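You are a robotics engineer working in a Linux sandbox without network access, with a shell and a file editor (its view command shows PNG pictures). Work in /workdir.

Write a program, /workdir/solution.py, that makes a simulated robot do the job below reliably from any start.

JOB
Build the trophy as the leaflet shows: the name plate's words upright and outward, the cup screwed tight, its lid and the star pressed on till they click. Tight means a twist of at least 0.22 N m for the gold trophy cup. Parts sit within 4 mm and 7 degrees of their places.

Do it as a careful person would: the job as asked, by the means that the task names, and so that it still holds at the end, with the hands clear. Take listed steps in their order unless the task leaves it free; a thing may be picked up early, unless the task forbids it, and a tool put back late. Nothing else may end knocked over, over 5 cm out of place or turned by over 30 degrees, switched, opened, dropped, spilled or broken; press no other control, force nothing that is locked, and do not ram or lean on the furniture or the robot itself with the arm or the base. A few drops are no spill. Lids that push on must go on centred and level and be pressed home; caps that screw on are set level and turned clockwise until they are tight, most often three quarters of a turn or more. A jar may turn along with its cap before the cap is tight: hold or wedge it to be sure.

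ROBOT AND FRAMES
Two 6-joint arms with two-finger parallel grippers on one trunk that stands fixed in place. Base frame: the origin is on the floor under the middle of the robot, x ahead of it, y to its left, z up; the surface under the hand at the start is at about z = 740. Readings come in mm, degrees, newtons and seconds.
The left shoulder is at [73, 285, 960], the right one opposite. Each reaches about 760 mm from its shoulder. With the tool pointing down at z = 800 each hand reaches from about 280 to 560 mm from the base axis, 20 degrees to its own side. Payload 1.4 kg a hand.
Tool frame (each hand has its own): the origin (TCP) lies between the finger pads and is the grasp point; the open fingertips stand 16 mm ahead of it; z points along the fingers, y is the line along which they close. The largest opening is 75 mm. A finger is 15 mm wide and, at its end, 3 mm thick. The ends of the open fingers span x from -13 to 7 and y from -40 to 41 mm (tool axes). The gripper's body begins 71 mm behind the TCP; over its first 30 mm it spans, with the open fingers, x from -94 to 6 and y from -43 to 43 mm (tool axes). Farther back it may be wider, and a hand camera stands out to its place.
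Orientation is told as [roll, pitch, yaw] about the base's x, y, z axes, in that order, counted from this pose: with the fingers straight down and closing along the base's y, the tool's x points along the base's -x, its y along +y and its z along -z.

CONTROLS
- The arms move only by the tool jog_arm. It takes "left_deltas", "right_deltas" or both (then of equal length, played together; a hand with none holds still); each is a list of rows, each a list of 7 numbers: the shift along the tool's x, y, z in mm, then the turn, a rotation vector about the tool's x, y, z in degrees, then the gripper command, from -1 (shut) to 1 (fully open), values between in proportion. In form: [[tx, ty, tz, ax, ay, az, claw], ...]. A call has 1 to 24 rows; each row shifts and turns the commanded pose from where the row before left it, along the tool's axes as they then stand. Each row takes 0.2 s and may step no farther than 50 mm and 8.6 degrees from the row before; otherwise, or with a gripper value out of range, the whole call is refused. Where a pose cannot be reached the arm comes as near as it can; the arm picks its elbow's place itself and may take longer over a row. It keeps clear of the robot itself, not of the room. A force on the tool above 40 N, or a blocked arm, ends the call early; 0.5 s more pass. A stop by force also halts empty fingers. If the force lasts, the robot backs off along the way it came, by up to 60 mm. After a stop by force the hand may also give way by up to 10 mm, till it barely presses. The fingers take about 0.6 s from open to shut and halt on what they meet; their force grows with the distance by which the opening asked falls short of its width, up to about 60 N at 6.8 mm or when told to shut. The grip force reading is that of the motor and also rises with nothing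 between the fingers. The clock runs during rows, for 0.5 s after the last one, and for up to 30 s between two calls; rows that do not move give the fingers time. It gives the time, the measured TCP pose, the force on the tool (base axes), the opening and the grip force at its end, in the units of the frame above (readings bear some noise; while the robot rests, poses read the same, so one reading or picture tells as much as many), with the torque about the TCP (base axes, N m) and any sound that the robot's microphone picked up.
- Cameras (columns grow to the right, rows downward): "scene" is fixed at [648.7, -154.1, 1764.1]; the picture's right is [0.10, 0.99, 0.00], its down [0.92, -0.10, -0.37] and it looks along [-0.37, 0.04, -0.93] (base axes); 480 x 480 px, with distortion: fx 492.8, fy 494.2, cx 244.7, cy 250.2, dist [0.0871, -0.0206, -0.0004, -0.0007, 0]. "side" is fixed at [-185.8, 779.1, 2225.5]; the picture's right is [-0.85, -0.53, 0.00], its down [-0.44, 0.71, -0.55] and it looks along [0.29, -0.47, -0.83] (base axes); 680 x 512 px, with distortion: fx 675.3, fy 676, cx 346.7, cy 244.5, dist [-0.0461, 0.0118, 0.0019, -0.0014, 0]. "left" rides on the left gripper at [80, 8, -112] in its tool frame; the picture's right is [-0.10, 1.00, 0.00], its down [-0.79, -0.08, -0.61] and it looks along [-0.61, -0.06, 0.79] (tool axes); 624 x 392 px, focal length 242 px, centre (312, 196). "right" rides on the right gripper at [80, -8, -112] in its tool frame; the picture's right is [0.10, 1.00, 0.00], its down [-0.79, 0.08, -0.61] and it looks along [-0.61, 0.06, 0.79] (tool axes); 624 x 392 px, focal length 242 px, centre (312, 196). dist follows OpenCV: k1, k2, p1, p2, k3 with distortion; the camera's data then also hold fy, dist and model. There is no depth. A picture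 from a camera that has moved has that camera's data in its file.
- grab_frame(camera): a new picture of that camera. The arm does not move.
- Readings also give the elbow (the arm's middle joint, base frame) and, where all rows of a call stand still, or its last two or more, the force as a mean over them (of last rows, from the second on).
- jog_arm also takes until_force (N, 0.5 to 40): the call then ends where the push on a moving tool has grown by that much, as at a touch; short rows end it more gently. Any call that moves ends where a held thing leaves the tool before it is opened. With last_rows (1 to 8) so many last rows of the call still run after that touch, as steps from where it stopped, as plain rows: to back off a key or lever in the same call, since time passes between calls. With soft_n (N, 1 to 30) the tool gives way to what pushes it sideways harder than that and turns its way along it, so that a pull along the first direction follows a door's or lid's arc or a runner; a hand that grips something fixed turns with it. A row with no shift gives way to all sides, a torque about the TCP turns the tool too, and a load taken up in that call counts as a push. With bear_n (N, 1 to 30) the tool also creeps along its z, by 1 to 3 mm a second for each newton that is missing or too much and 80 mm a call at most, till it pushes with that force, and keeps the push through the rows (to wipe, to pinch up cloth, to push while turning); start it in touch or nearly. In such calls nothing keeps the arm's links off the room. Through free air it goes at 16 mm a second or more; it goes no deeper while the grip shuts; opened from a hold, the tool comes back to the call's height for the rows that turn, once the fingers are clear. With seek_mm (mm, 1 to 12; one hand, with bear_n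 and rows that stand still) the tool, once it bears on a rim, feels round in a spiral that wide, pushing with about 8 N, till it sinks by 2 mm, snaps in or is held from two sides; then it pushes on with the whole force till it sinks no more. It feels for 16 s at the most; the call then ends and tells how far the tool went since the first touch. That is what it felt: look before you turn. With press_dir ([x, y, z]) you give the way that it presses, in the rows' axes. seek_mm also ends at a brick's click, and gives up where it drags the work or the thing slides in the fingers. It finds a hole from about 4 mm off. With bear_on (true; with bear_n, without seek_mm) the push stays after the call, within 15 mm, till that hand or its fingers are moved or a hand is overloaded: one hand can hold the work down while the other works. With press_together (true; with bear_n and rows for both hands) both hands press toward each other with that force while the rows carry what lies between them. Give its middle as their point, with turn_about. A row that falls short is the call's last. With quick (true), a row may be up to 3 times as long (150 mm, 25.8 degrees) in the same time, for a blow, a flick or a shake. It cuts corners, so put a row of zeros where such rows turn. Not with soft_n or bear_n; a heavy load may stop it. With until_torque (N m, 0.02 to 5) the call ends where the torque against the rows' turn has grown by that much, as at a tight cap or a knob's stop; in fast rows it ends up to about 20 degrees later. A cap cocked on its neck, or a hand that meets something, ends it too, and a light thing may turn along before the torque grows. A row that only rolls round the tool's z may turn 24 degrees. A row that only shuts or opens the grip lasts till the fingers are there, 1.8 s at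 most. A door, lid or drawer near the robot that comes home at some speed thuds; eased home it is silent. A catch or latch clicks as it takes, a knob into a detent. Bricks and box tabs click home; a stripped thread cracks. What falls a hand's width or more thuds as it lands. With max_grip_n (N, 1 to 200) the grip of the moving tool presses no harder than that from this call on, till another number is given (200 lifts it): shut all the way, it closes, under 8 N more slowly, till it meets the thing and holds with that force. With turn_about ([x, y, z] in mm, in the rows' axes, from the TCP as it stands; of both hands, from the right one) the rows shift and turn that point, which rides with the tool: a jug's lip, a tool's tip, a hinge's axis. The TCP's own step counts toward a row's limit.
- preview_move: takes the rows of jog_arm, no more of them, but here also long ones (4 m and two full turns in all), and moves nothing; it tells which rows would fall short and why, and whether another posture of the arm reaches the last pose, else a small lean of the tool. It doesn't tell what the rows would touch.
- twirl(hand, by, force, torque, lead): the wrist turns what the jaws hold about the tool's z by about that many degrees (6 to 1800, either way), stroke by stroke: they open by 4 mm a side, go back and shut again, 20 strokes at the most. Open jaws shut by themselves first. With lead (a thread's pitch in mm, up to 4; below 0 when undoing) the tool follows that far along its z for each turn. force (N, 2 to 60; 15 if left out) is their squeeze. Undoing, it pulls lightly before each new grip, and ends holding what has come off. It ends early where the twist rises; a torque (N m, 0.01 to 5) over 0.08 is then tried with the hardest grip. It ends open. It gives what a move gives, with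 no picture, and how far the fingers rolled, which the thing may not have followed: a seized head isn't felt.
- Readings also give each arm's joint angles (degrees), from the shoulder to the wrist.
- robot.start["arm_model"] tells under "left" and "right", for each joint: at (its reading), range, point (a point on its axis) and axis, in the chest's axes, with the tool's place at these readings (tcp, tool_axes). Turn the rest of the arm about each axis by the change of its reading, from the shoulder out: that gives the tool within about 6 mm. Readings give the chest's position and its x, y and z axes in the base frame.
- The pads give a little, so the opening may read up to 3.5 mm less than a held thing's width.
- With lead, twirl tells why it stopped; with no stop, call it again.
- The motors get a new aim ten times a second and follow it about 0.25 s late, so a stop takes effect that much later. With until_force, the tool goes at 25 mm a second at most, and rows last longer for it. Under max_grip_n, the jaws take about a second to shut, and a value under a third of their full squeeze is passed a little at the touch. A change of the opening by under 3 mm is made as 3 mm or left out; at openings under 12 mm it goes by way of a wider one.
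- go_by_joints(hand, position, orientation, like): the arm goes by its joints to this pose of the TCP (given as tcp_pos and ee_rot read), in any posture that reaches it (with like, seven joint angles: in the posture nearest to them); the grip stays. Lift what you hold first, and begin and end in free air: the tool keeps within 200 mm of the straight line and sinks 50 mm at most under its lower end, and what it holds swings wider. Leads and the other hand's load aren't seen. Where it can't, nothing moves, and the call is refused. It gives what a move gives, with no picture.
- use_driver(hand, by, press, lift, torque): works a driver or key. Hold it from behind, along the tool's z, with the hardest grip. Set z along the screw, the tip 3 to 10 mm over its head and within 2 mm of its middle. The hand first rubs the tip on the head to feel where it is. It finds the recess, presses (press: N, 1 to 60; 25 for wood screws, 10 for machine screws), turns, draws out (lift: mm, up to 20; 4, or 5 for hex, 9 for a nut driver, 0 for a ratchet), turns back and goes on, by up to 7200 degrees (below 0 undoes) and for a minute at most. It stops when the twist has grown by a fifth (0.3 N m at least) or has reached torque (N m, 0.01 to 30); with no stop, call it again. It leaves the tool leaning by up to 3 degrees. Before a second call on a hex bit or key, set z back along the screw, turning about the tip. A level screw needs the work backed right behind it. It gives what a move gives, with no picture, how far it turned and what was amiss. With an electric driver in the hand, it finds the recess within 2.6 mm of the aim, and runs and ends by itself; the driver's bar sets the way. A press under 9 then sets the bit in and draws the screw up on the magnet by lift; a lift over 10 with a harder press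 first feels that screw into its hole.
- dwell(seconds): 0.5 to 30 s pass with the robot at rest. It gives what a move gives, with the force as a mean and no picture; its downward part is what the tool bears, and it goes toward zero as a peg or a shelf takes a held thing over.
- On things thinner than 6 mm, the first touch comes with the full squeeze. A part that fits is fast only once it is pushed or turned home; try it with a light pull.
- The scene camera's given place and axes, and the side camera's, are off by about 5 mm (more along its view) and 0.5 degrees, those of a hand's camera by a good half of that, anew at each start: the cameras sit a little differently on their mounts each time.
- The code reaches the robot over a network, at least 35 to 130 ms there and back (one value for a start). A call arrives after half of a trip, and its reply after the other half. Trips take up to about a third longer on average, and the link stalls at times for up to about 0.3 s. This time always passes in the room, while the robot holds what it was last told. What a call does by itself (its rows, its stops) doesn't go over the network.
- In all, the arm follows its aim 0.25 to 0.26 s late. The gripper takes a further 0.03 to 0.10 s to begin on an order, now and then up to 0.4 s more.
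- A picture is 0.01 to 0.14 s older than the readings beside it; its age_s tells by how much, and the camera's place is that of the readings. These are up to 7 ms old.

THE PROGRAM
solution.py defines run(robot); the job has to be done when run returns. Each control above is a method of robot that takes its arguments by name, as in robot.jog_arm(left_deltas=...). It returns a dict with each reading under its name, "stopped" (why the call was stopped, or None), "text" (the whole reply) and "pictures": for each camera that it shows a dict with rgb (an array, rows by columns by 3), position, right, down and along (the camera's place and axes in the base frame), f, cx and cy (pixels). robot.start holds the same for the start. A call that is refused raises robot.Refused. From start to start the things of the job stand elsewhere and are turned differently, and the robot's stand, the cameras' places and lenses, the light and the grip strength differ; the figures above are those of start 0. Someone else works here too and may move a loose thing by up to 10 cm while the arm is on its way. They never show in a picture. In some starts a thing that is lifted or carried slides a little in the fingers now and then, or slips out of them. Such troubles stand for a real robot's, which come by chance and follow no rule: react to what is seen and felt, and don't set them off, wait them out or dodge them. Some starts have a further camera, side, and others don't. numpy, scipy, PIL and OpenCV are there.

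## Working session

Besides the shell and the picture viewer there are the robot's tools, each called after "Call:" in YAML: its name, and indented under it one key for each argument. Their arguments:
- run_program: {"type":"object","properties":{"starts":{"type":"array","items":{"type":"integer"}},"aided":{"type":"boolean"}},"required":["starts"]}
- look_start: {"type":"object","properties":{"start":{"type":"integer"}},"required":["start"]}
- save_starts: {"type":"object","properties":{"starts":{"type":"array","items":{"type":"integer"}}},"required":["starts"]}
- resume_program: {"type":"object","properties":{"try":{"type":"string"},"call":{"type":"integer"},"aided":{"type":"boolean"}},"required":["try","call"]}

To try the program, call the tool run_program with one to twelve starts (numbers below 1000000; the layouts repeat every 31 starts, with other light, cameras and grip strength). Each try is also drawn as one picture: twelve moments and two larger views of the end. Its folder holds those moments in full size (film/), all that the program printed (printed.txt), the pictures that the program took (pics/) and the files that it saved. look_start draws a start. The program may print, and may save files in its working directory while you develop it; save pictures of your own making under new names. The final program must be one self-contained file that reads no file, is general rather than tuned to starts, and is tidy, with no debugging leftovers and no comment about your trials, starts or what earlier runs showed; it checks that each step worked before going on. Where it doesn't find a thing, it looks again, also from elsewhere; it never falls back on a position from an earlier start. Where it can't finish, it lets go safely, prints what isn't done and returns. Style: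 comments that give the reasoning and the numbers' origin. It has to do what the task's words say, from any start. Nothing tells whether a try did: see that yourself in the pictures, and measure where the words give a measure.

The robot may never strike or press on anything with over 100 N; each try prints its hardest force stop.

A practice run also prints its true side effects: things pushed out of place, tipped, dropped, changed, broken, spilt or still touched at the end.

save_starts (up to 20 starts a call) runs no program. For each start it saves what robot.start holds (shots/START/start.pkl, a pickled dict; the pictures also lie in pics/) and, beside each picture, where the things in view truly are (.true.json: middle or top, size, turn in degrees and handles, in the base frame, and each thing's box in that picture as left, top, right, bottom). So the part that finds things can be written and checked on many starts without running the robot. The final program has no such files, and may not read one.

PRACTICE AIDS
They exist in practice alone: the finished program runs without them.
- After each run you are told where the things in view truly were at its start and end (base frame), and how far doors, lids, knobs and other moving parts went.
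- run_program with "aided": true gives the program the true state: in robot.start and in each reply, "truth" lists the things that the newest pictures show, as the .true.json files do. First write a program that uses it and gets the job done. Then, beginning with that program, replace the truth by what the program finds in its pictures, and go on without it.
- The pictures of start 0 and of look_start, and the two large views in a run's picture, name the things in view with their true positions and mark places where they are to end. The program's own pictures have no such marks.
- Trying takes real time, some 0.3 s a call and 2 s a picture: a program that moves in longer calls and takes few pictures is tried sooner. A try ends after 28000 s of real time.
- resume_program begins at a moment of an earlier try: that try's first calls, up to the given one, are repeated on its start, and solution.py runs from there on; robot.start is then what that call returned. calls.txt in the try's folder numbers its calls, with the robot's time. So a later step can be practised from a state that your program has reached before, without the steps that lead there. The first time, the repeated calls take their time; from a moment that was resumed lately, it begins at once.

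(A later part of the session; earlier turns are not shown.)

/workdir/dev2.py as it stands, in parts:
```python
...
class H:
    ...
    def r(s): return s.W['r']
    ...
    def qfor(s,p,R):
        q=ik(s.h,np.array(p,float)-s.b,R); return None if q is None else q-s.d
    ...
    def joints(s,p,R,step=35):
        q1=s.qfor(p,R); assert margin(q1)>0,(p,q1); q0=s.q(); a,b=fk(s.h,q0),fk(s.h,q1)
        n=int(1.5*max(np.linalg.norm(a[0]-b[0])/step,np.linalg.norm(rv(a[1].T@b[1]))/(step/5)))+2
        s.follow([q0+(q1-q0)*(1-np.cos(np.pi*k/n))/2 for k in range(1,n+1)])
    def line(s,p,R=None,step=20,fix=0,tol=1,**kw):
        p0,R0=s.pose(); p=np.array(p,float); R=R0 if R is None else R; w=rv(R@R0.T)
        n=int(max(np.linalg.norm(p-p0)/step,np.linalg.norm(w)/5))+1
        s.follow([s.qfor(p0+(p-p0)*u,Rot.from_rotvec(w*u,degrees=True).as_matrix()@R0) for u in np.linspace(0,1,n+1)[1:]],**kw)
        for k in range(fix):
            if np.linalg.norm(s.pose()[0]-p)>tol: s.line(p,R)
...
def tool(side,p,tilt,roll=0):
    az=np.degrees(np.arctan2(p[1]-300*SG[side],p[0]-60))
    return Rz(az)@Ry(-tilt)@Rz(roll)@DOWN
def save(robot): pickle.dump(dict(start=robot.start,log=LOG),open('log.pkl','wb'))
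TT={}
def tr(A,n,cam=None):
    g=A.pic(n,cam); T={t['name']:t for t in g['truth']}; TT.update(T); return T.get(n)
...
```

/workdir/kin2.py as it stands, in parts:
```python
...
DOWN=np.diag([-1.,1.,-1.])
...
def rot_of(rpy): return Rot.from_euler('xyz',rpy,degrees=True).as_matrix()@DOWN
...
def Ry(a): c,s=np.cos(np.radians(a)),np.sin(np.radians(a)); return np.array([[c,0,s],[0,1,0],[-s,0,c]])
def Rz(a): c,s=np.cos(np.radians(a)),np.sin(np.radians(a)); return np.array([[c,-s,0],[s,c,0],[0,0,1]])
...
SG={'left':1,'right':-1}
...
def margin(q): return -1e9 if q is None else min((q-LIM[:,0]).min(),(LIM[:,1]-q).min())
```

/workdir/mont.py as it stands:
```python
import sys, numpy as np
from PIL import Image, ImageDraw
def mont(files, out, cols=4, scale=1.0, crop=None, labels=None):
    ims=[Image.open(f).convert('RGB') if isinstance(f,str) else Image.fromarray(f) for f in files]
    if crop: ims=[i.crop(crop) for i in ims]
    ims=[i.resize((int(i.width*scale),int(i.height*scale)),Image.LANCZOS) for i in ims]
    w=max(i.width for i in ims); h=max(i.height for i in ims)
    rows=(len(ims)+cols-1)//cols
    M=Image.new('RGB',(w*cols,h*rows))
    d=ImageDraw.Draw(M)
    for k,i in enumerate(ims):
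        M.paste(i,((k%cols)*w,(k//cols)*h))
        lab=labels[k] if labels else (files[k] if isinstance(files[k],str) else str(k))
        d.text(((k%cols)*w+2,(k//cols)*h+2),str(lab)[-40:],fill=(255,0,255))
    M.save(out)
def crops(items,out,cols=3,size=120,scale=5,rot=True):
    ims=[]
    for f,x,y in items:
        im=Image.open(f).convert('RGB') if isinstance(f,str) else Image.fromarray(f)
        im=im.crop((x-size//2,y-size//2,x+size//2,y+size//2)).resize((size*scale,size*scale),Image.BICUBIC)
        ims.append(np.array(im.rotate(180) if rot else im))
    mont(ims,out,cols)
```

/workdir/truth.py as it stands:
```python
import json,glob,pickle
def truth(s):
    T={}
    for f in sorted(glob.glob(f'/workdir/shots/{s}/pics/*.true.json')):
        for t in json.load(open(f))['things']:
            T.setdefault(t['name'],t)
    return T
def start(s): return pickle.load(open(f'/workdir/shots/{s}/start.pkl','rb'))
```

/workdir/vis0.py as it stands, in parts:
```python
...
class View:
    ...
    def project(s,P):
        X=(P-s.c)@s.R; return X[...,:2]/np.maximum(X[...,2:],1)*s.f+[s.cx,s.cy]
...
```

View /workdir/tmp/a.png

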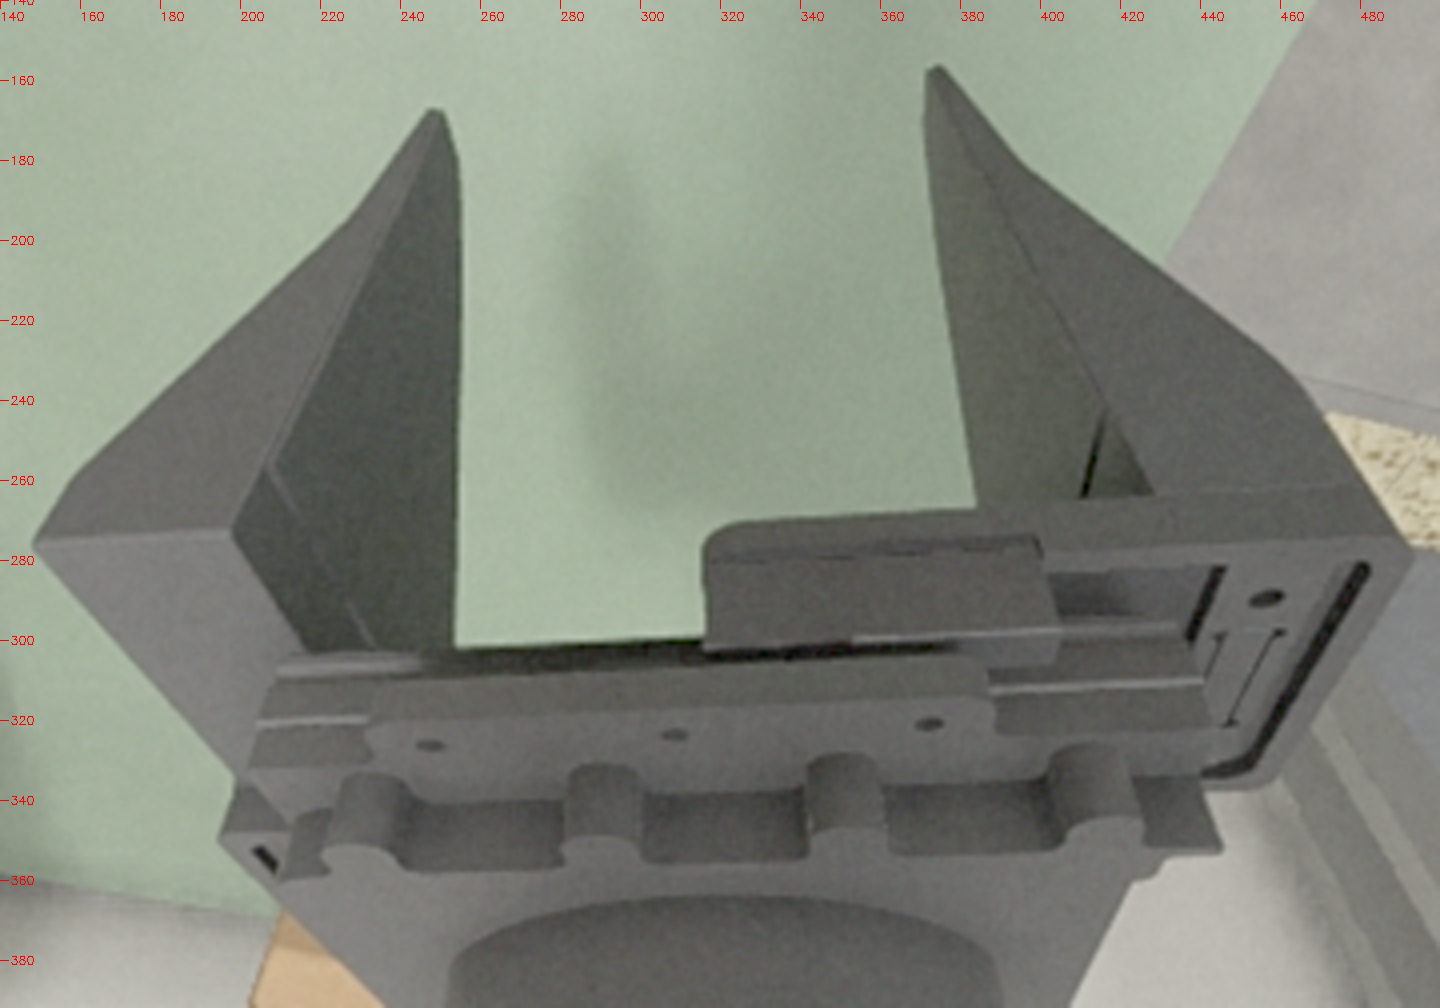

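View /workdir/tmp/b.png

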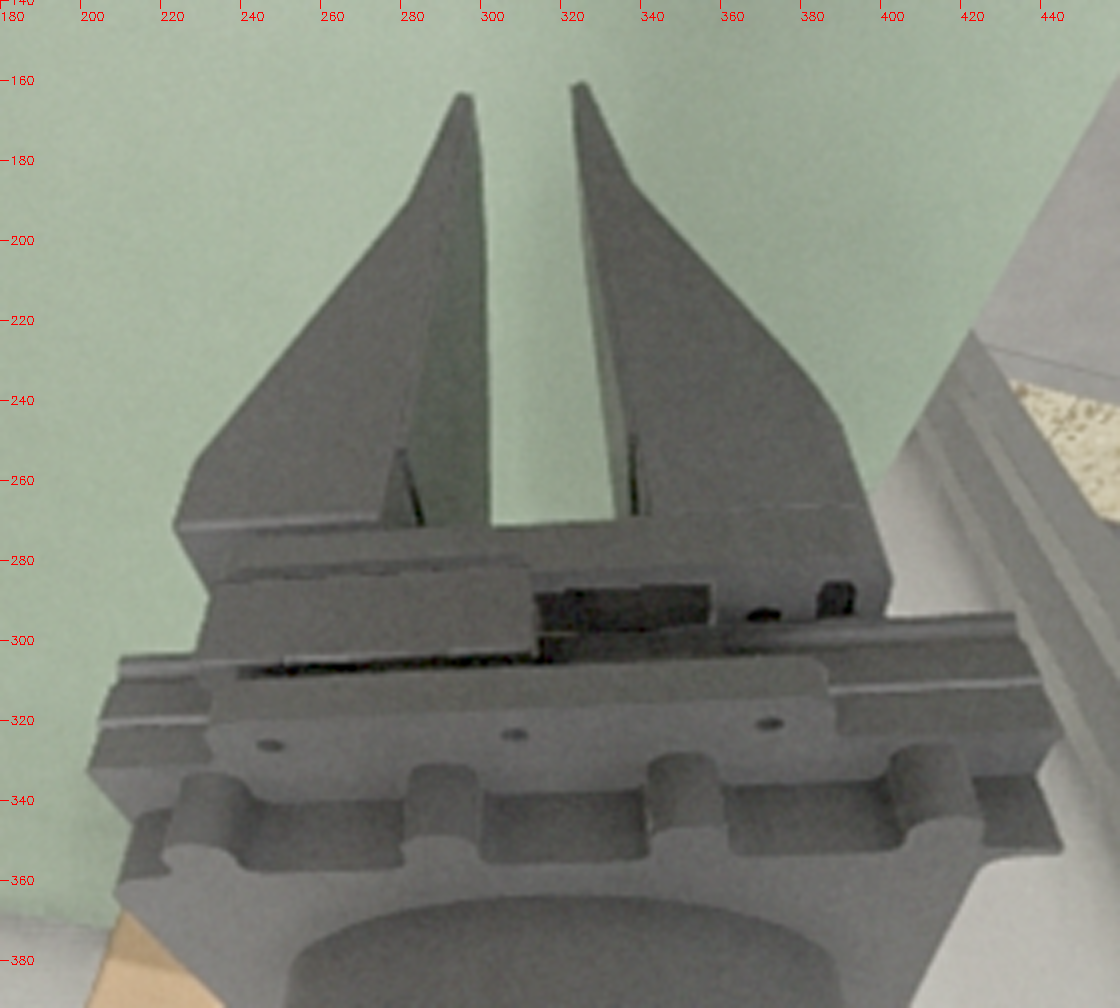

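```bash
cd /workdir; cat > tmp/fing.py <<'E'
import pickle,sys,cv2
sys.path.insert(0,'/workdir')
from mont import *
from kin2 import *
from truth import *
from scipy.optimize import least_squares
np.set_printoptions(precision=2,suppress=True,linewidth=170)
def mount(r,pic,h):
    R=rot_of(r[h+'_ee_rot']); p=np.array(r[h+'_tcp_pos'])
    return R.T@(np.array(pic['position'])-p), R.T@Rot.from_matrix(np.c_[pic['right'],pic['down'],pic['along']]).as_matrix()
for s in range(0,31,4):
    S=start(s)
    for h in ('left','right'):
        pic=S['pictures'][h]; c,R=mount(S,pic,h); print(s,h,c,Rot.from_matrix(R).as_rotvec(degrees=True),{k:v for k,v in pic.items() if k not in('rgb','position','right','down','along')},pic['rgb'].shape)
    print('   ',{k:v for k,v in S['pictures']['scene'].items() if k not in('rgb','right','down')})
E
python tmp/fing.py
```

```text
0 left [  79.59    8.65 -111.12] [-28.45 -31.24  91.87] {'f': 241.9, 'cx': 312.0, 'cy': 196.0, 'age_s': 0.025} (392, 624, 3)
0 right [  79.97   -7.88 -112.01] [-30.66 -27.62  81.16] {'f': 241.9, 'cx': 312.0, 'cy': 196.0, 'age_s': 0.024} (392, 624, 3)
    {'position': array([ 648.7, -154.1, 1764.1]), 'along': array([-0.37,  0.04, -0.93]), 'f': 492.8, 'cx': 244.7, 'cy': 250.2, 'fy': 494.2, 'dist': array([ 0.09, -0.02, -0.  , -0.  ,  0.  ]), 'model': 'radial', 'age_s': 0.031}
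4 left [  79.89    8.43 -111.15] [-28.41 -31.34  91.79] {'f': 241.9, 'cx': 312.0, 'cy': 196.0, 'age_s': 0.048} (392, 624, 3)
4 right [  80.35   -7.55 -112.33] [-30.49 -27.76  81.17] {'f': 241.9, 'cx': 312.0, 'cy': 196.0, 'age_s': 0.043} (392, 624, 3)
    {'position': array([  98.6,  -72.2, 1821.2]), 'along': array([ 0.12,  0.13, -0.98]), 'f': 405.8, 'cx': 244.7, 'cy': 250.2, 'fy': 407.0, 'dist': array([ 0.09, -0.02, -0.  , -0.  ,  0.  ]), 'model': 'radial', 'age_s': 0.1}
8 left [  79.68    7.37 -110.87] [-28.43 -31.5   91.69] {'f': 241.9, 'cx': 312.0, 'cy': 196.0, 'age_s': 0.135} (392, 624, 3)
8 right [  79.75   -7.99 -112.27] [-30.54 -27.82  80.99] {'f': 241.9, 'cx': 312.0, 'cy': 196.0, 'age_s': 0.134} (392, 624, 3)
    {'position': array([ 785.5,  148.4, 2078.3]), 'along': array([-0.34, -0.14, -0.93]), 'f': 588.5, 'cx': 244.7, 'cy': 250.2, 'fy': 590.2, 'dist': array([ 0.09, -0.02, -0.  , -0.  ,  0.  ]), 'model': 'radial', 'age_s': 0.12}
12 left [  80.03    7.18 -111.03] [-28.32 -31.3   91.9 ] {'f': 241.9, 'cx': 312.0, 'cy': 196.0, 'age_s': 0.098} (392, 624, 3)
12 right [  79.99   -7.97 -112.3 ] [-30.53 -27.61  81.2 ] {'f': 241.9, 'cx': 312.0, 'cy': 196.0, 'age_s': 0.101} (392, 624, 3)
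    {'position': array([ 560.2,   52. , 2121.4]), 'along': array([-0.14,  0.02, -0.99]), 'f': 654.2, 'cx': 244.7, 'cy': 250.2, 'fy': 656.1, 'dist': array([ 0.09, -0.02, -0.  , -0.  ,  0.  ]), 'model': 'radial', 'age_s': 0.093}
16 left [  80.89    7.88 -110.83] [-28.38 -31.4   91.78] {'f': 241.9, 'cx': 312.0, 'cy': 196.0, 'age_s': 0.034} (392, 624, 3)
16 right [  80.06   -7.99 -112.18] [-30.56 -27.72  81.03] {'f': 241.9, 'cx': 312.0, 'cy': 196.0, 'age_s': 0.048} (392, 624, 3)
    {'position': array([ 463.2, -342.2, 1749. ]), 'along': array([-0.02,  0.31, -0.95]), 'f': 446.7, 'cx': 244.7, 'cy': 250.2, 'fy': 448.0, 'dist': array([ 0.09, -0.02, -0.  , -0.  ,  0.  ]), 'model': 'radial', 'age_s': 0.035}
20 left [  79.04    7.82 -110.99] [-28.49 -31.26  91.76] {'f': 241.9, 'cx': 312.0, 'cy': 196.0, 'age_s': 0.099} (392, 624, 3)
20 right [  79.87   -7.91 -112.27] [-30.64 -27.68  81.09] {'f': 241.9, 'cx': 312.0, 'cy': 196.0, 'age_s': 0.094} (392, 624, 3)
    {'position': array([ 173. , -349.8, 1733.3]), 'along': array([ 0.17,  0.33, -0.93]), 'f': 440.5, 'cx': 244.7, 'cy': 250.2, 'fy': 441.7, 'dist': array([ 0.09, -0.02, -0.  , -0.  ,  0.  ]), 'model': 'radial', 'age_s': 0.084}
24 left [  80.83    8.02 -111.33] [-28.43 -31.4   91.75] {'f': 241.9, 'cx': 312.0, 'cy': 196.0, 'age_s': 0.037} (392, 624, 3)
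24 right [  80.04   -8.07 -112.01] [-30.58 -27.73  81.03] {'f': 241.9, 'cx': 312.0, 'cy': 196.0, 'age_s': 0.041} (392, 624, 3)
    {'position': array([ 213.7, -356. , 2081.7]), 'along': array([ 0.18,  0.25, -0.95]), 'f': 612.8, 'cx': 244.7, 'cy': 250.2, 'fy': 614.6, 'dist': array([ 0.09, -0.02, -0.  , -0.  ,  0.  ]), 'model': 'radial', 'age_s': 0.074}
28 left [  79.41    8.32 -111.21] [-28.39 -31.34  91.75] {'f': 241.9, 'cx': 312.0, 'cy': 196.0, 'age_s': 0.041} (392, 624, 3)
28 right [  79.81   -7.99 -111.95] [-30.47 -27.62  81.05] {'f': 241.9, 'cx': 312.0, 'cy': 196.0, 'age_s': 0.04} (392, 624, 3)
    {'position': array([ 219.6,  279.4, 1773.8]), 'along': array([ 0.11, -0.18, -0.98]), 'f': 456.7, 'cx': 244.7, 'cy': 250.2, 'fy': 458.1, 'dist': array([ 0.09, -0.02, -0.  , -0.  ,  0.  ]), 'model': 'radial', 'age_s': 0.123}
```

```bash
cd /workdir; cat > ex16.py <<'E'
def look_from(A,X,dist,elev,turn,dy=75):
    # camera sees X at picture row ~ 196-dy
    az=np.degrees(np.arctan2(X[1]-300*SG[A.h],X[0]-60))+turn
    off=np.degrees(np.arctan(dy/242)); tilt=90-elev+off-37.5
    R=Rz(az)@Ry(-tilt)@DOWN; c=X-dist*(Rz(az)@[np.cos(np.radians(elev)),0,-np.sin(np.radians(elev))])
    return c-R@[80,8*SG[A.h],-112],R
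def run(robot):
    W={'r':robot.start}; L=H(robot,'left',W); R=H(robot,'right',W); TT.update({t['name']:t for t in robot.start['truth']})
    try:
        L.joints([330,380,1000],tool('left',[330,380],20)); R.joints([330,-380,1000],tool('right',[330,-380],20)); tr(L,'x','scene')
        for n,t in list(TT.items()):
            if n in('leaflet','parts stand') or 'spool' in n or 'carton' in n: continue
            X=np.array(t['centre'],float); A=L if X[1]>0 else R
            if 'base' in n: X[2]=780
            for dist,elev,turn in [(175,70,0),(165,45,0),(165,45,40),(165,45,-40),(170,33,0)]:
                p,Rr=look_from(A,X,dist+60*('base' in n),elev,turn,110)
                if margin(A.qfor(p,Rr))<3 or min(p[0],(p+Rr@[80,0,-112])[0]+10)<215 and (p+Rr@[80,0,-112])[2]<900: continue
                up=[p[0],p[1],985]
                if margin(A.qfor(up,Rr))<1: continue
                B=TT['trophy base']['centre']
                if min(np.hypot(*(p+Rr@np.array(k)-B)[:2]) for k in([0,0,0],[-40,0,-70],[80,0,-112],[-44,0,-160]))<75: continue
                A.joints(up,Rr); A.line(p,Rr); A.pic(n); A.line(up,Rr)
            A.joints([330,380*SG[A.h],1000],tool(A.h,[330,380*SG[A.h]],20))
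    finally: save(robot)
E
cat kin2.py dev2.py ex16.py > solution.py
```

```text
(no output)
```

Call:
run_program:
  starts: [0]
  aided: true

```text
start 0: the program ran to its end; ended at 236 s after 111 calls; force stops 0; side effects: none; picture: runs/026_start0/film.png
truly, at the start (base frame, mm): trophy base middle [336.0, -165.0, 824.0], turned -98.0 degrees; silver name plate middle [467.0, 98.0, 763.0], turned -94.0 degrees; white marble drum middle [492.0, -93.0, 749.0], turned -76.0 degrees; gold column dish middle [357.0, -427.0, 746.0], turned -138.0 degrees; blue column middle [388.0, -14.0, 775.0], turned -54.0 degrees; silver column top middle [494.0, -198.0, 748.0], turned 39.0 degrees; gold cup stem middle [370.0, 119.0, 754.0], turned 31.0 degrees; gold trophy cup middle [231.0, -478.0, 769.0], turned -164.0 degrees; gold cup lid middle [263.0, -345.0, 755.0], turned -144.0 degrees; red star middle [226.0, 285.0, 746.0], turned -9.0 degrees; parts stand middle [466.0, 73.0, 747.0], turned -94.0 degrees; leaflet middle [663.0, -20.0, 873.0], turned -90.0 degrees
truly, at the end (base frame, mm): trophy base middle [336.0, -165.0, 824.0], turned -98.0 degrees; silver name plate middle [467.0, 98.0, 763.0], turned -94.0 degrees; white marble drum middle [492.0, -93.0, 749.0], turned -76.0 degrees; gold column dish middle [357.0, -427.0, 746.0], turned -138.0 degrees; blue column middle [388.0, -14.0, 775.0], turned -54.0 degrees; silver column top middle [494.0, -198.0, 748.0], turned 39.0 degrees; gold cup stem middle [370.0, 119.0, 754.0], turned 31.0 degrees; gold trophy cup middle [231.0, -478.0, 769.0], turned -164.0 degrees; gold cup lid middle [263.0, -345.0, 755.0], turned -144.0 degrees; red star middle [226.0, 285.0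, 746.0], turned -9.0 degrees; parts stand middle [466.0, 73.0, 747.0], turned -94.0 degrees; stock carton middle [710.0, 420.0, 785.0], turned -97.0 degrees
```

```bash
cd /workdir; cat > tmp/v.py <<'E'
import pickle,sys,cv2
sys.path.insert(0,'/workdir')
from mont import *
D=pickle.load(open('runs/026_start0/log.pkl','rb'))
from collections import Counter
print(Counter(e['tag'] for e in D['log']))
L=[e for e in D['log'] if e['hand']!='scene']
it=[(e['g']['pictures'][e['hand']]['rgb'],312,86) for e in L]
crops(it,'tmp/a.png',7,140,2)
E
python tmp/v.py
```

```text
Counter({'gold column dish': 5, 'gold cup stem': 5, 'silver name plate': 4, 'blue column': 3, 'white marble drum': 2, 'gold trophy cup': 2, 'x': 1, 'silver column top': 1, 'gold cup lid': 1, 'red star': 1})
```

View /workdir/tmp/a.png

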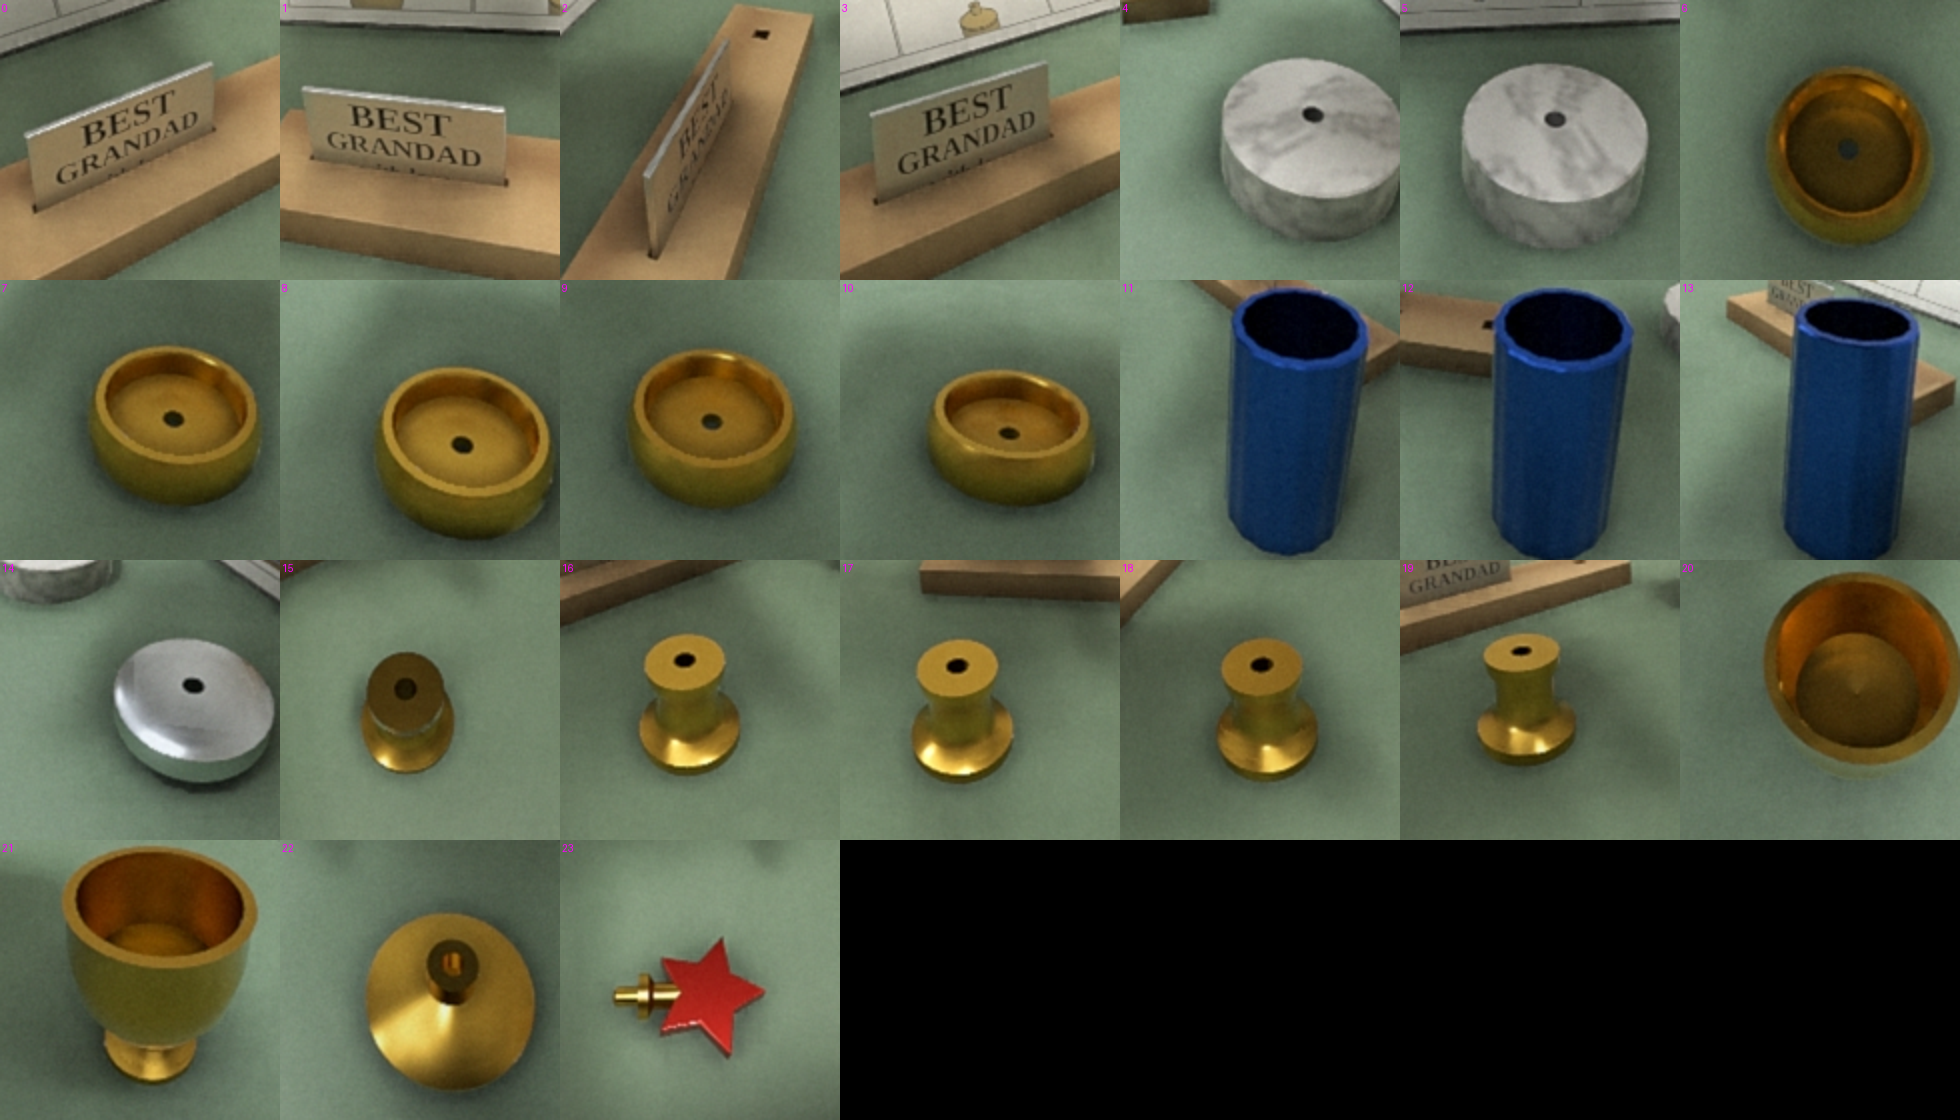

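```bash
cd /workdir; cat > tmp/v.py <<'E'
import pickle,sys,cv2
sys.path.insert(0,'/workdir')
from mont import *
it=[]
for run in ('014','015','019','023'):
    D=pickle.load(open(f'runs/{run}_start0/log.pkl','rb'))
    seen={}
    for e in D['log']:
        if e['hand']=='scene': continue
        if e['r'][e['hand']+'_opening']<70:
            seen[e['tag']]=seen.get(e['tag'],0)+1
            if seen[e['tag']] in ((3,) if run<'019' else (1,3,5)): it.append((e['g']['pictures'][e['hand']]['rgb'],312,130)); print(run,e['tag'],e['hand'],e['r'][e['hand']+'_ee_rot'])
for run in ('025',):
    D=pickle.load(open(f'runs/{run}_start0/log.pkl','rb'))
    it+=[(e['g']['pictures'][e['hand']]['rgb'],312,130) for e in D['log'] if e['tag']=='holder'][:4]
crops(it,'tmp/a.png',4,240,2)
E
python tmp/v.py
```

```text
014 white marble drum right [0.5, -21.0, 25.1]
014 gold column dish right [0.5, -15.7, 27.8]
014 blue column right [0.5, -15.7, 27.5]
014 silver column top right [0.2, -15.1, 28.0]
014 gold cup stem right [0.9, -25.6, 27.5]
015 white marble drum right [0.7, -21.2, 42.3]
015 gold column dish right [0.7, -15.7, 42.1]
015 blue column right [0.8, -15.8, 42.1]
015 silver column top right [0.5, -15.6, 42.1]
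015 gold cup stem right [1.0, -25.6, 41.7]
015 gold trophy cup right [0.0, -5.6, 42.2]
019 gold cup lid right [0.2, -11.2, 41.3]
019 gold cup lid right [0.3, -10.8, 41.7]
019 gold cup lid right [0.4, -11.0, 41.7]
023 star left [6.7, 3.0, 82.6]
023 red star left [4.6, 2.2, 82.4]
023 star left [-2.8, -1.0, -98.7]
023 red star left [-2.9, -1.0, -98.7]
023 red star left [-26.0, -86.0, -36.9]
```

View /workdir/tmp/a.png

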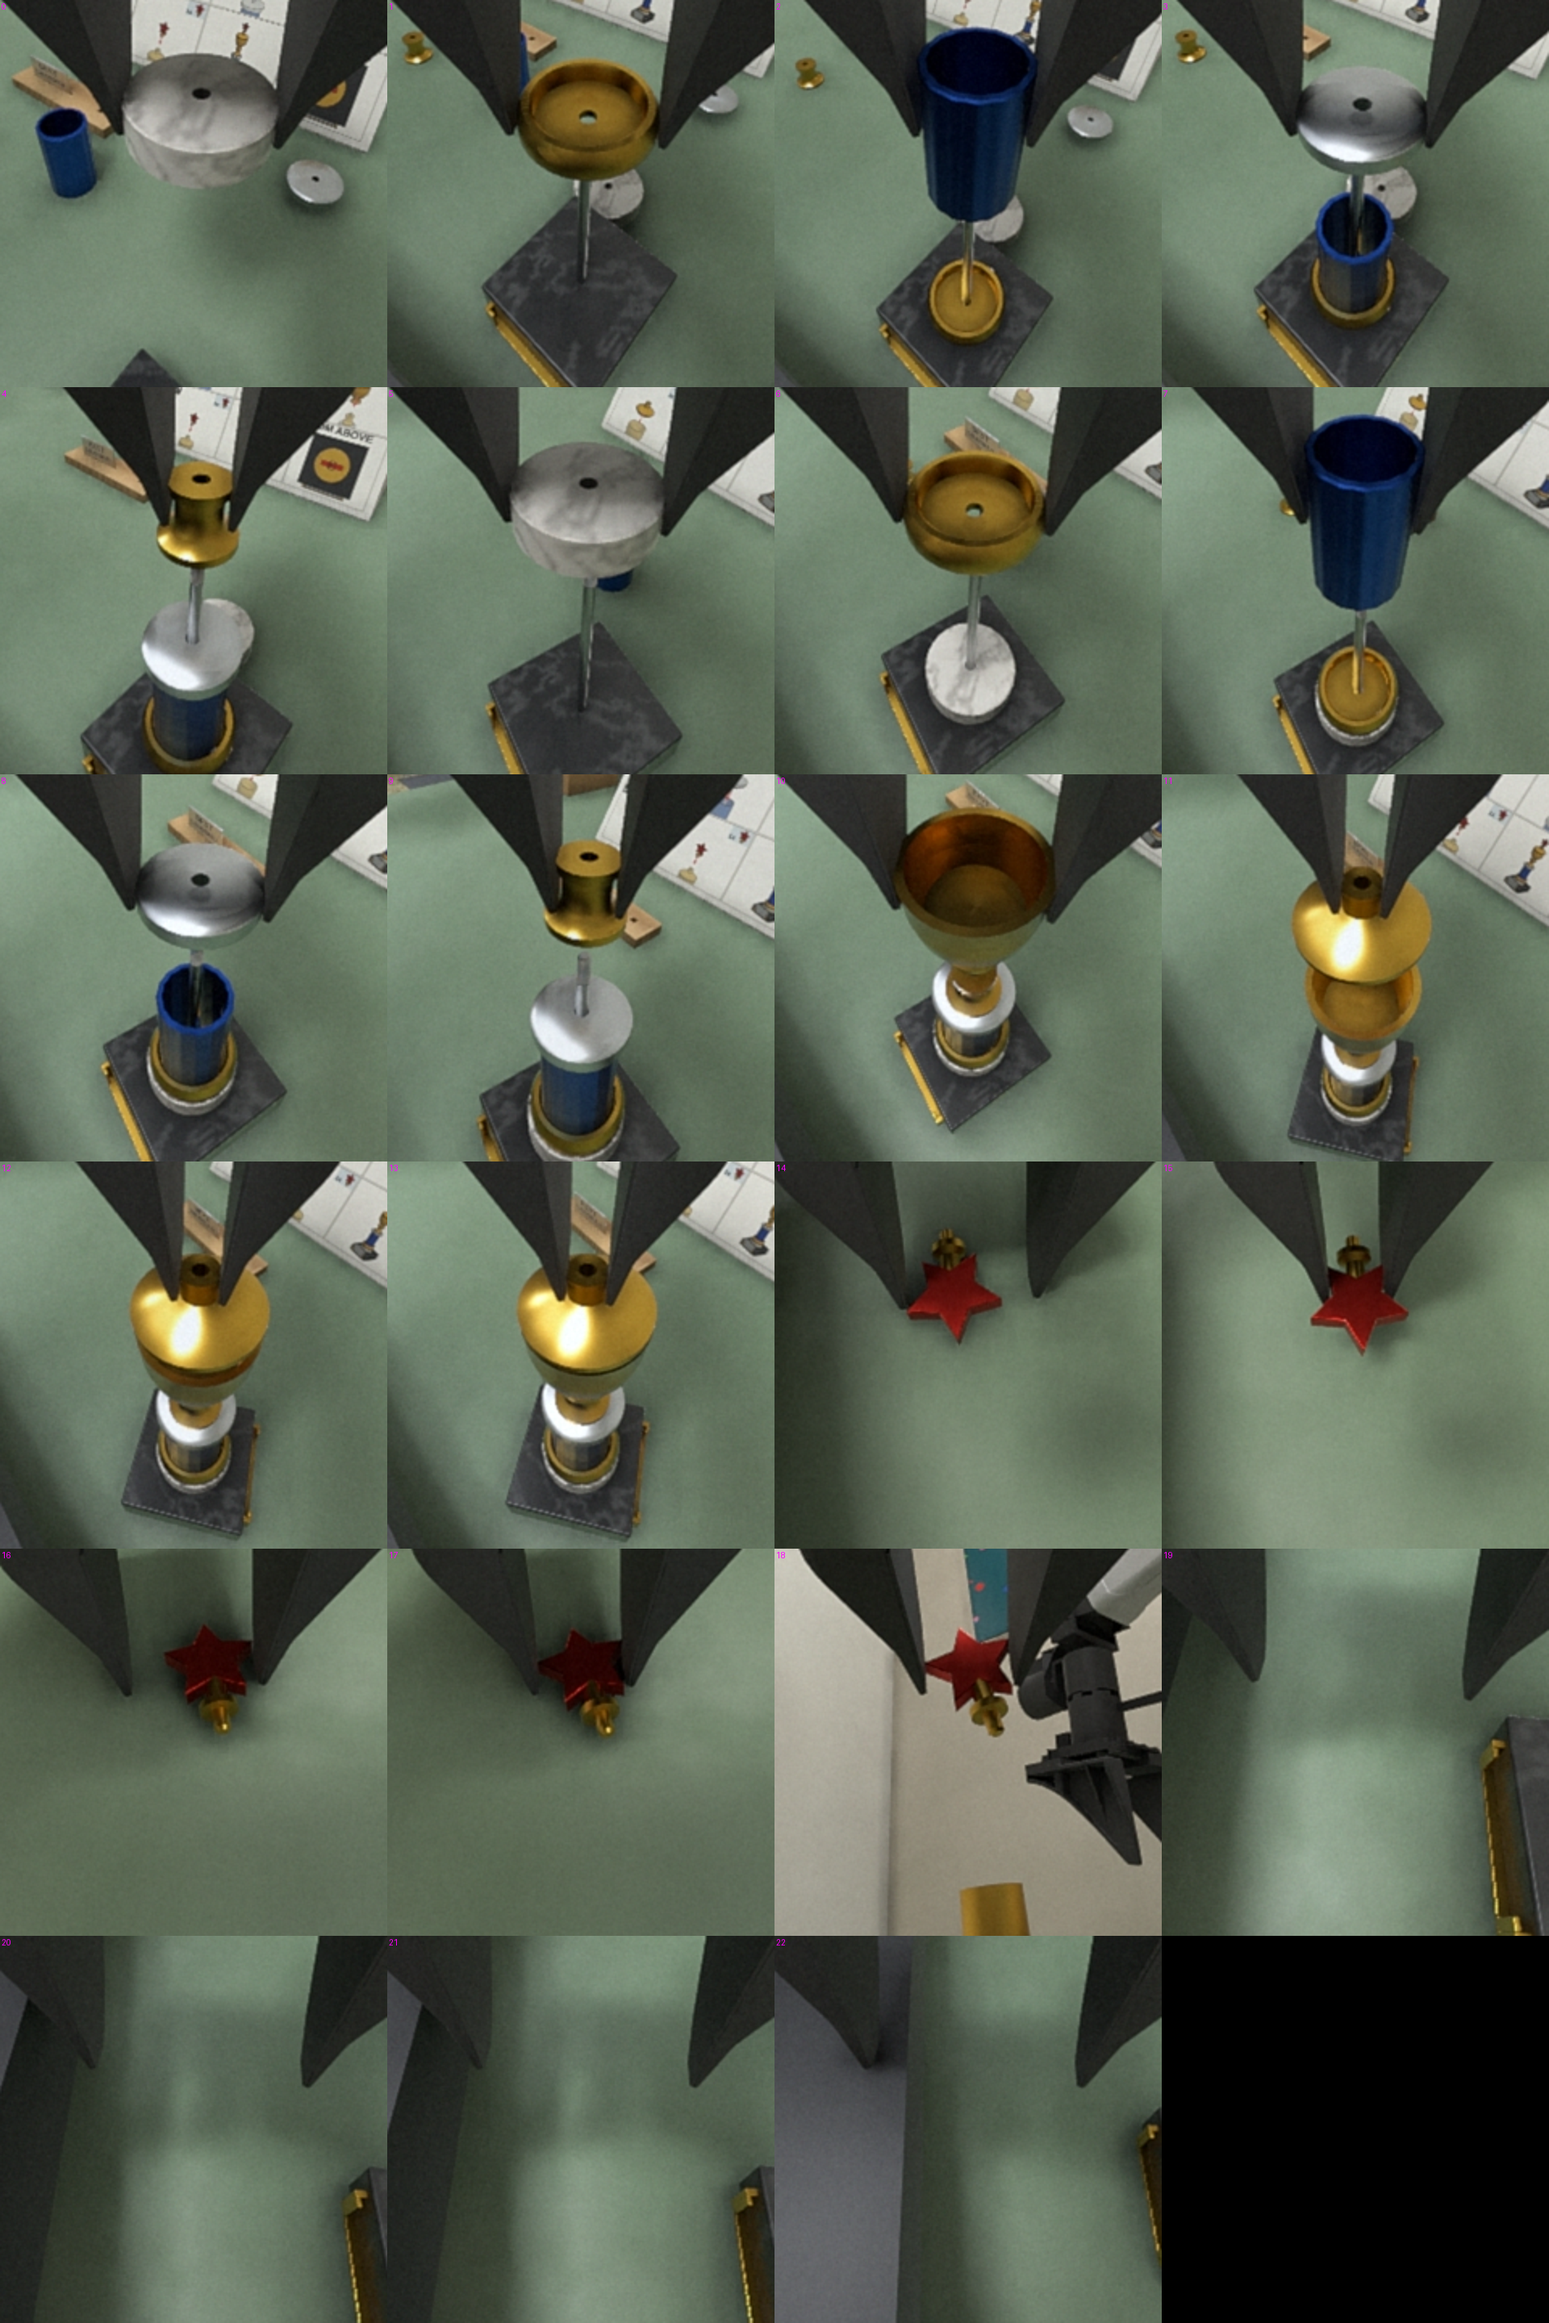

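```bash
cd /workdir; cat > tmp/v.py <<'E'
import pickle,sys,cv2
sys.path.insert(0,'/workdir')
from mont import *
from vis0 import *
from truth import *
ims=[]
k=4.6
for s in range(31):
    S=start(s); v=View(S['pictures']['scene'])
    X,Y=np.meshgrid(np.arange(900,0,-k),np.arange(750,-750,-k),indexing='ij')
    uv=v.project(np.dstack([X,Y,0*X+740])).astype(np.float32)
    im=cv2.remap(v.rgb,uv[...,0],uv[...,1],cv2.INTER_LINEAR)
    P=lambda x,y:(int((750-y)/k),int((900-x)/k))
    for y in (300,-300): cv2.circle(im,P(60,y),3,(255,0,0),-1)
    T=truth(s)
    for n in ('leaflet',):
        t=T[n]; c=np.array(t['centre'][:2]); a,b=t['size'][:2]
        cv2.polylines(im,[np.array([P(*(c+(Rz(t['yaw'])@[i*a/2,j*b/2,0])[:2])) for i,j in((1,1),(1,-1),(-1,-1),(-1,1))])],True,(255,0,255))
    for n,col in(('silver name plate',(255,255,0)),('red star',(255,0,0)),('trophy base',(0,255,255))):
        if n in T:
            t=T[n]; c=np.array(t['centre'][:2]); d=(Rz(t['yaw'])@[0,80*(1 if 'star' in n else -1),0])[:2]; cv2.arrowedLine(im,P(*c),P(*(c+d)),col,1,tipLength=.3)
    ims.append(im)
mont(ims,'tmp/a.png',6,1)
E
python tmp/v.py
```

```text
Traceback (most recent call last):
  File "/workdir/tmp/v.py", line 17, in <module>
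    t=T[n]; c=np.array(t['centre'][:2]); a,b=t['size'][:2]
      ~^^^
KeyError: 'leaflet'
```

View /workdir/tmp/a.png

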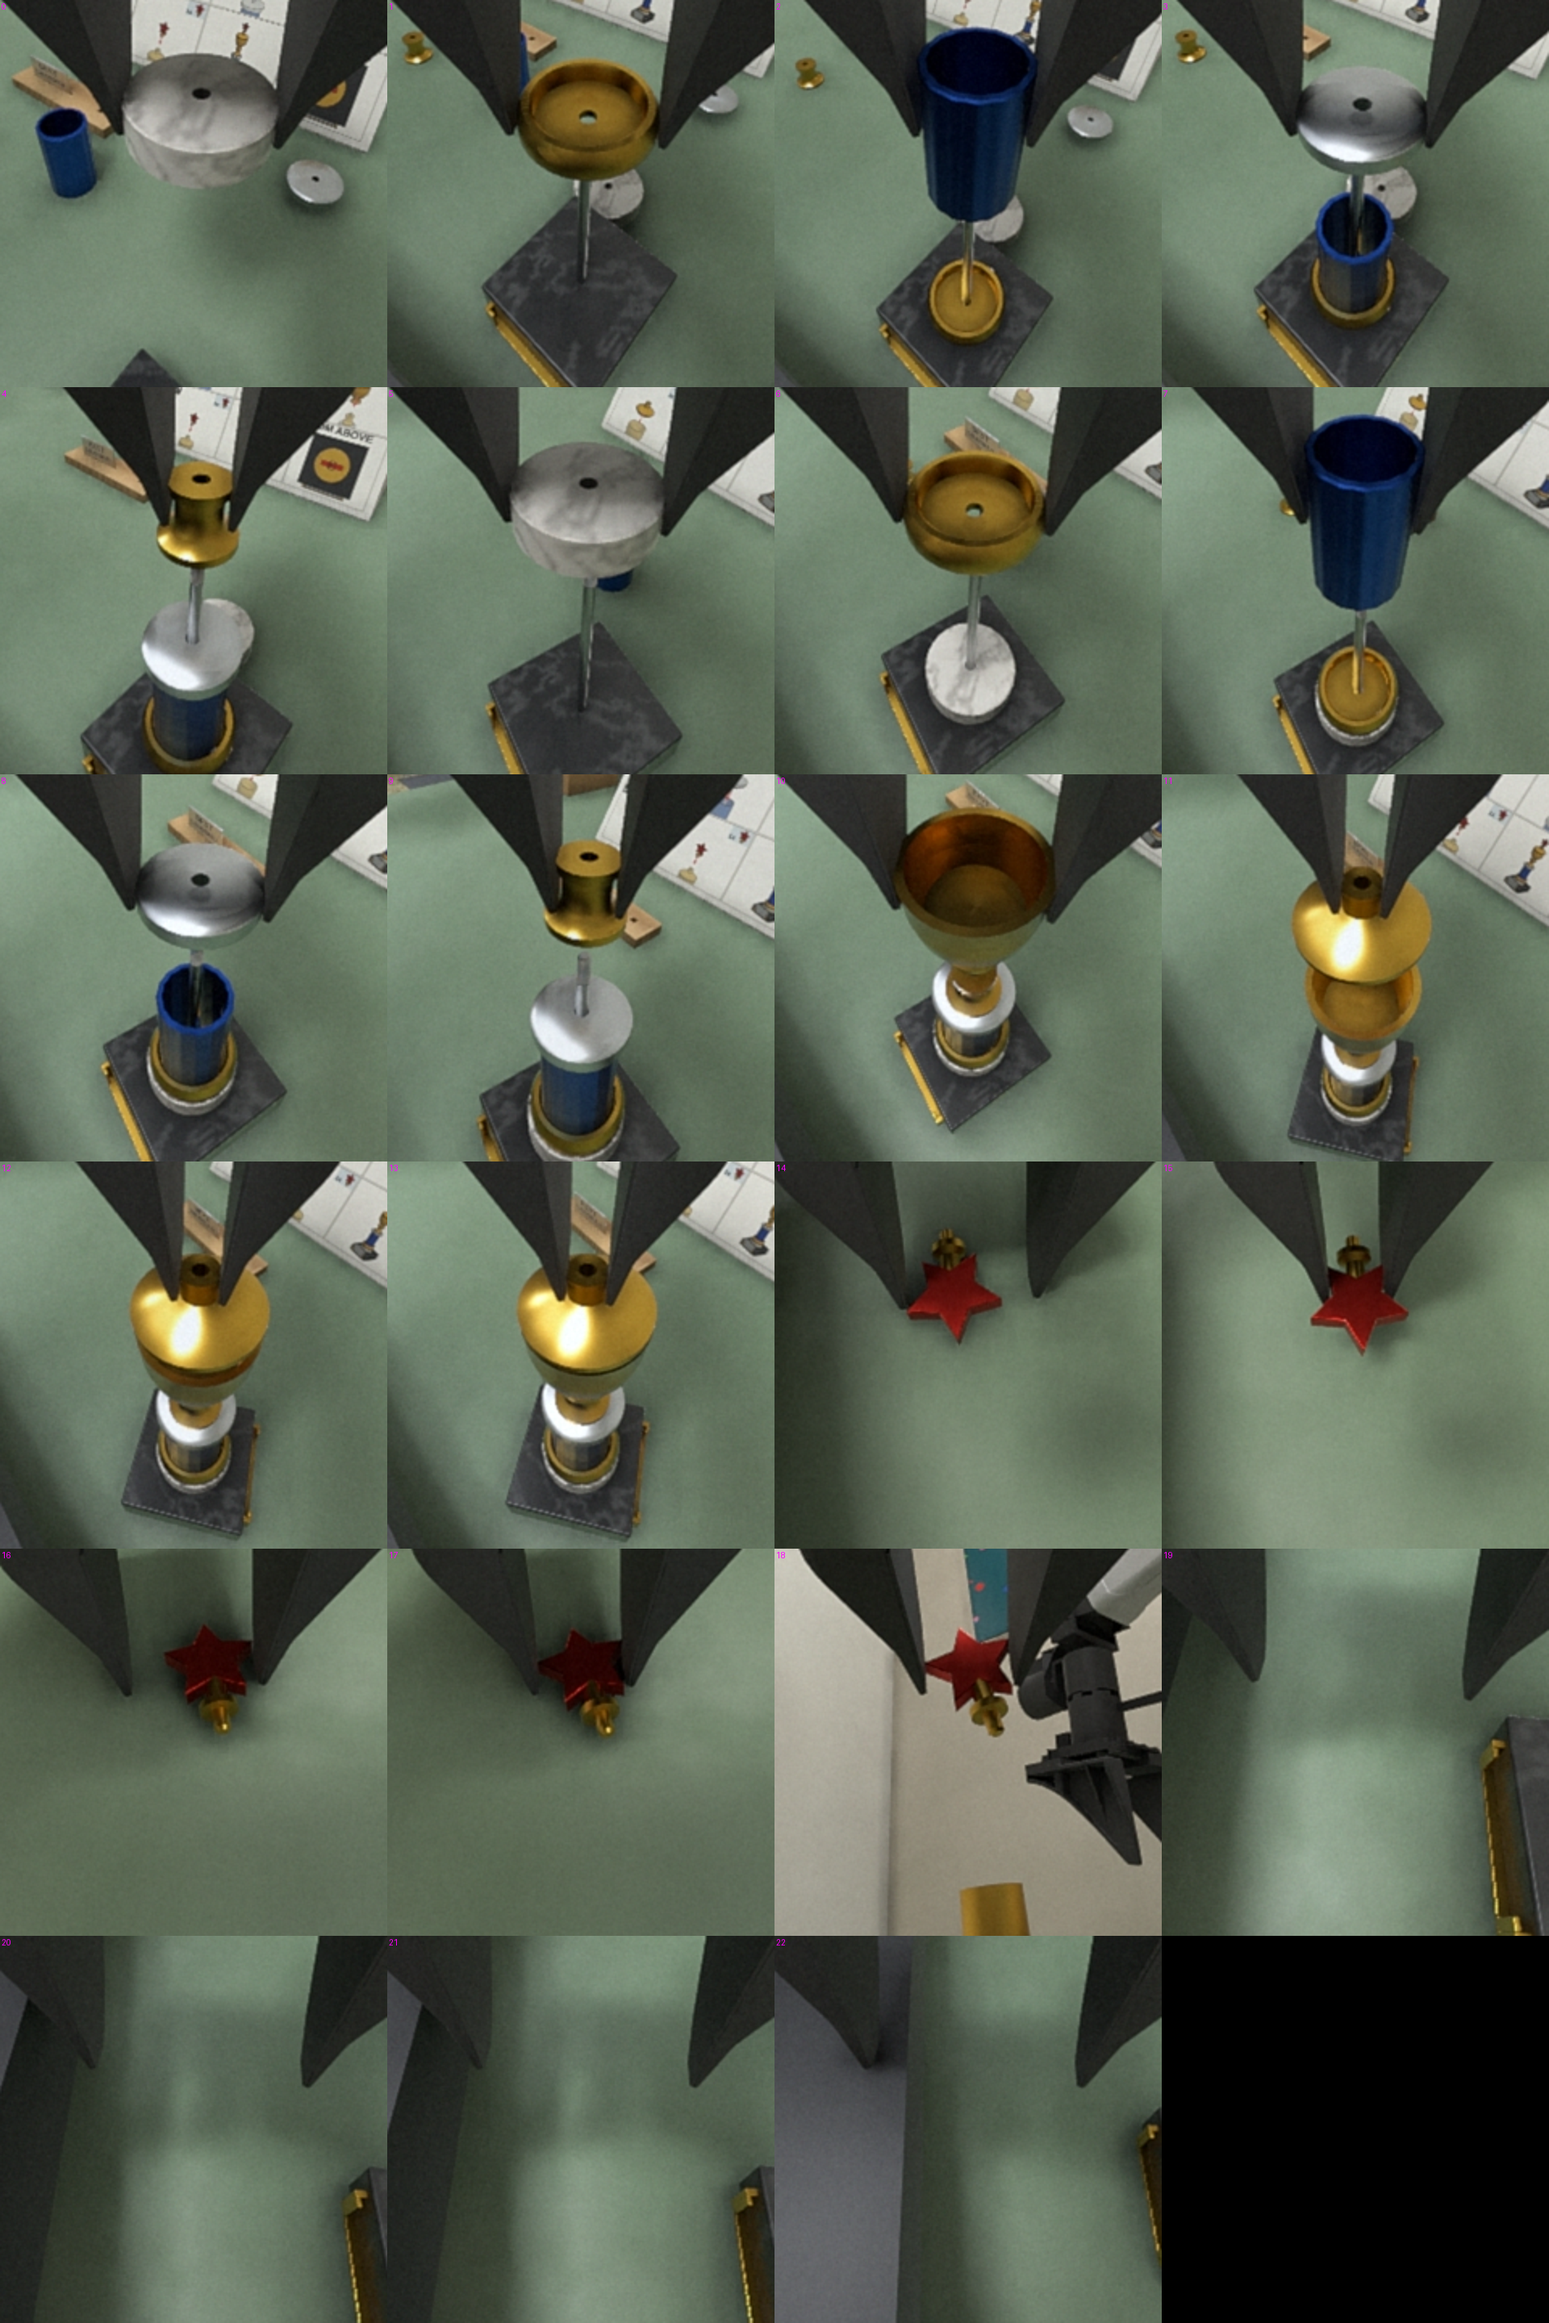

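```bash
cd /workdir; sed -i "s/for n in ('leaflet',):/for n in set(T)\&{'leaflet'}:/" tmp/v.py; python tmp/v.py && echo ok
```

```text
ok
```

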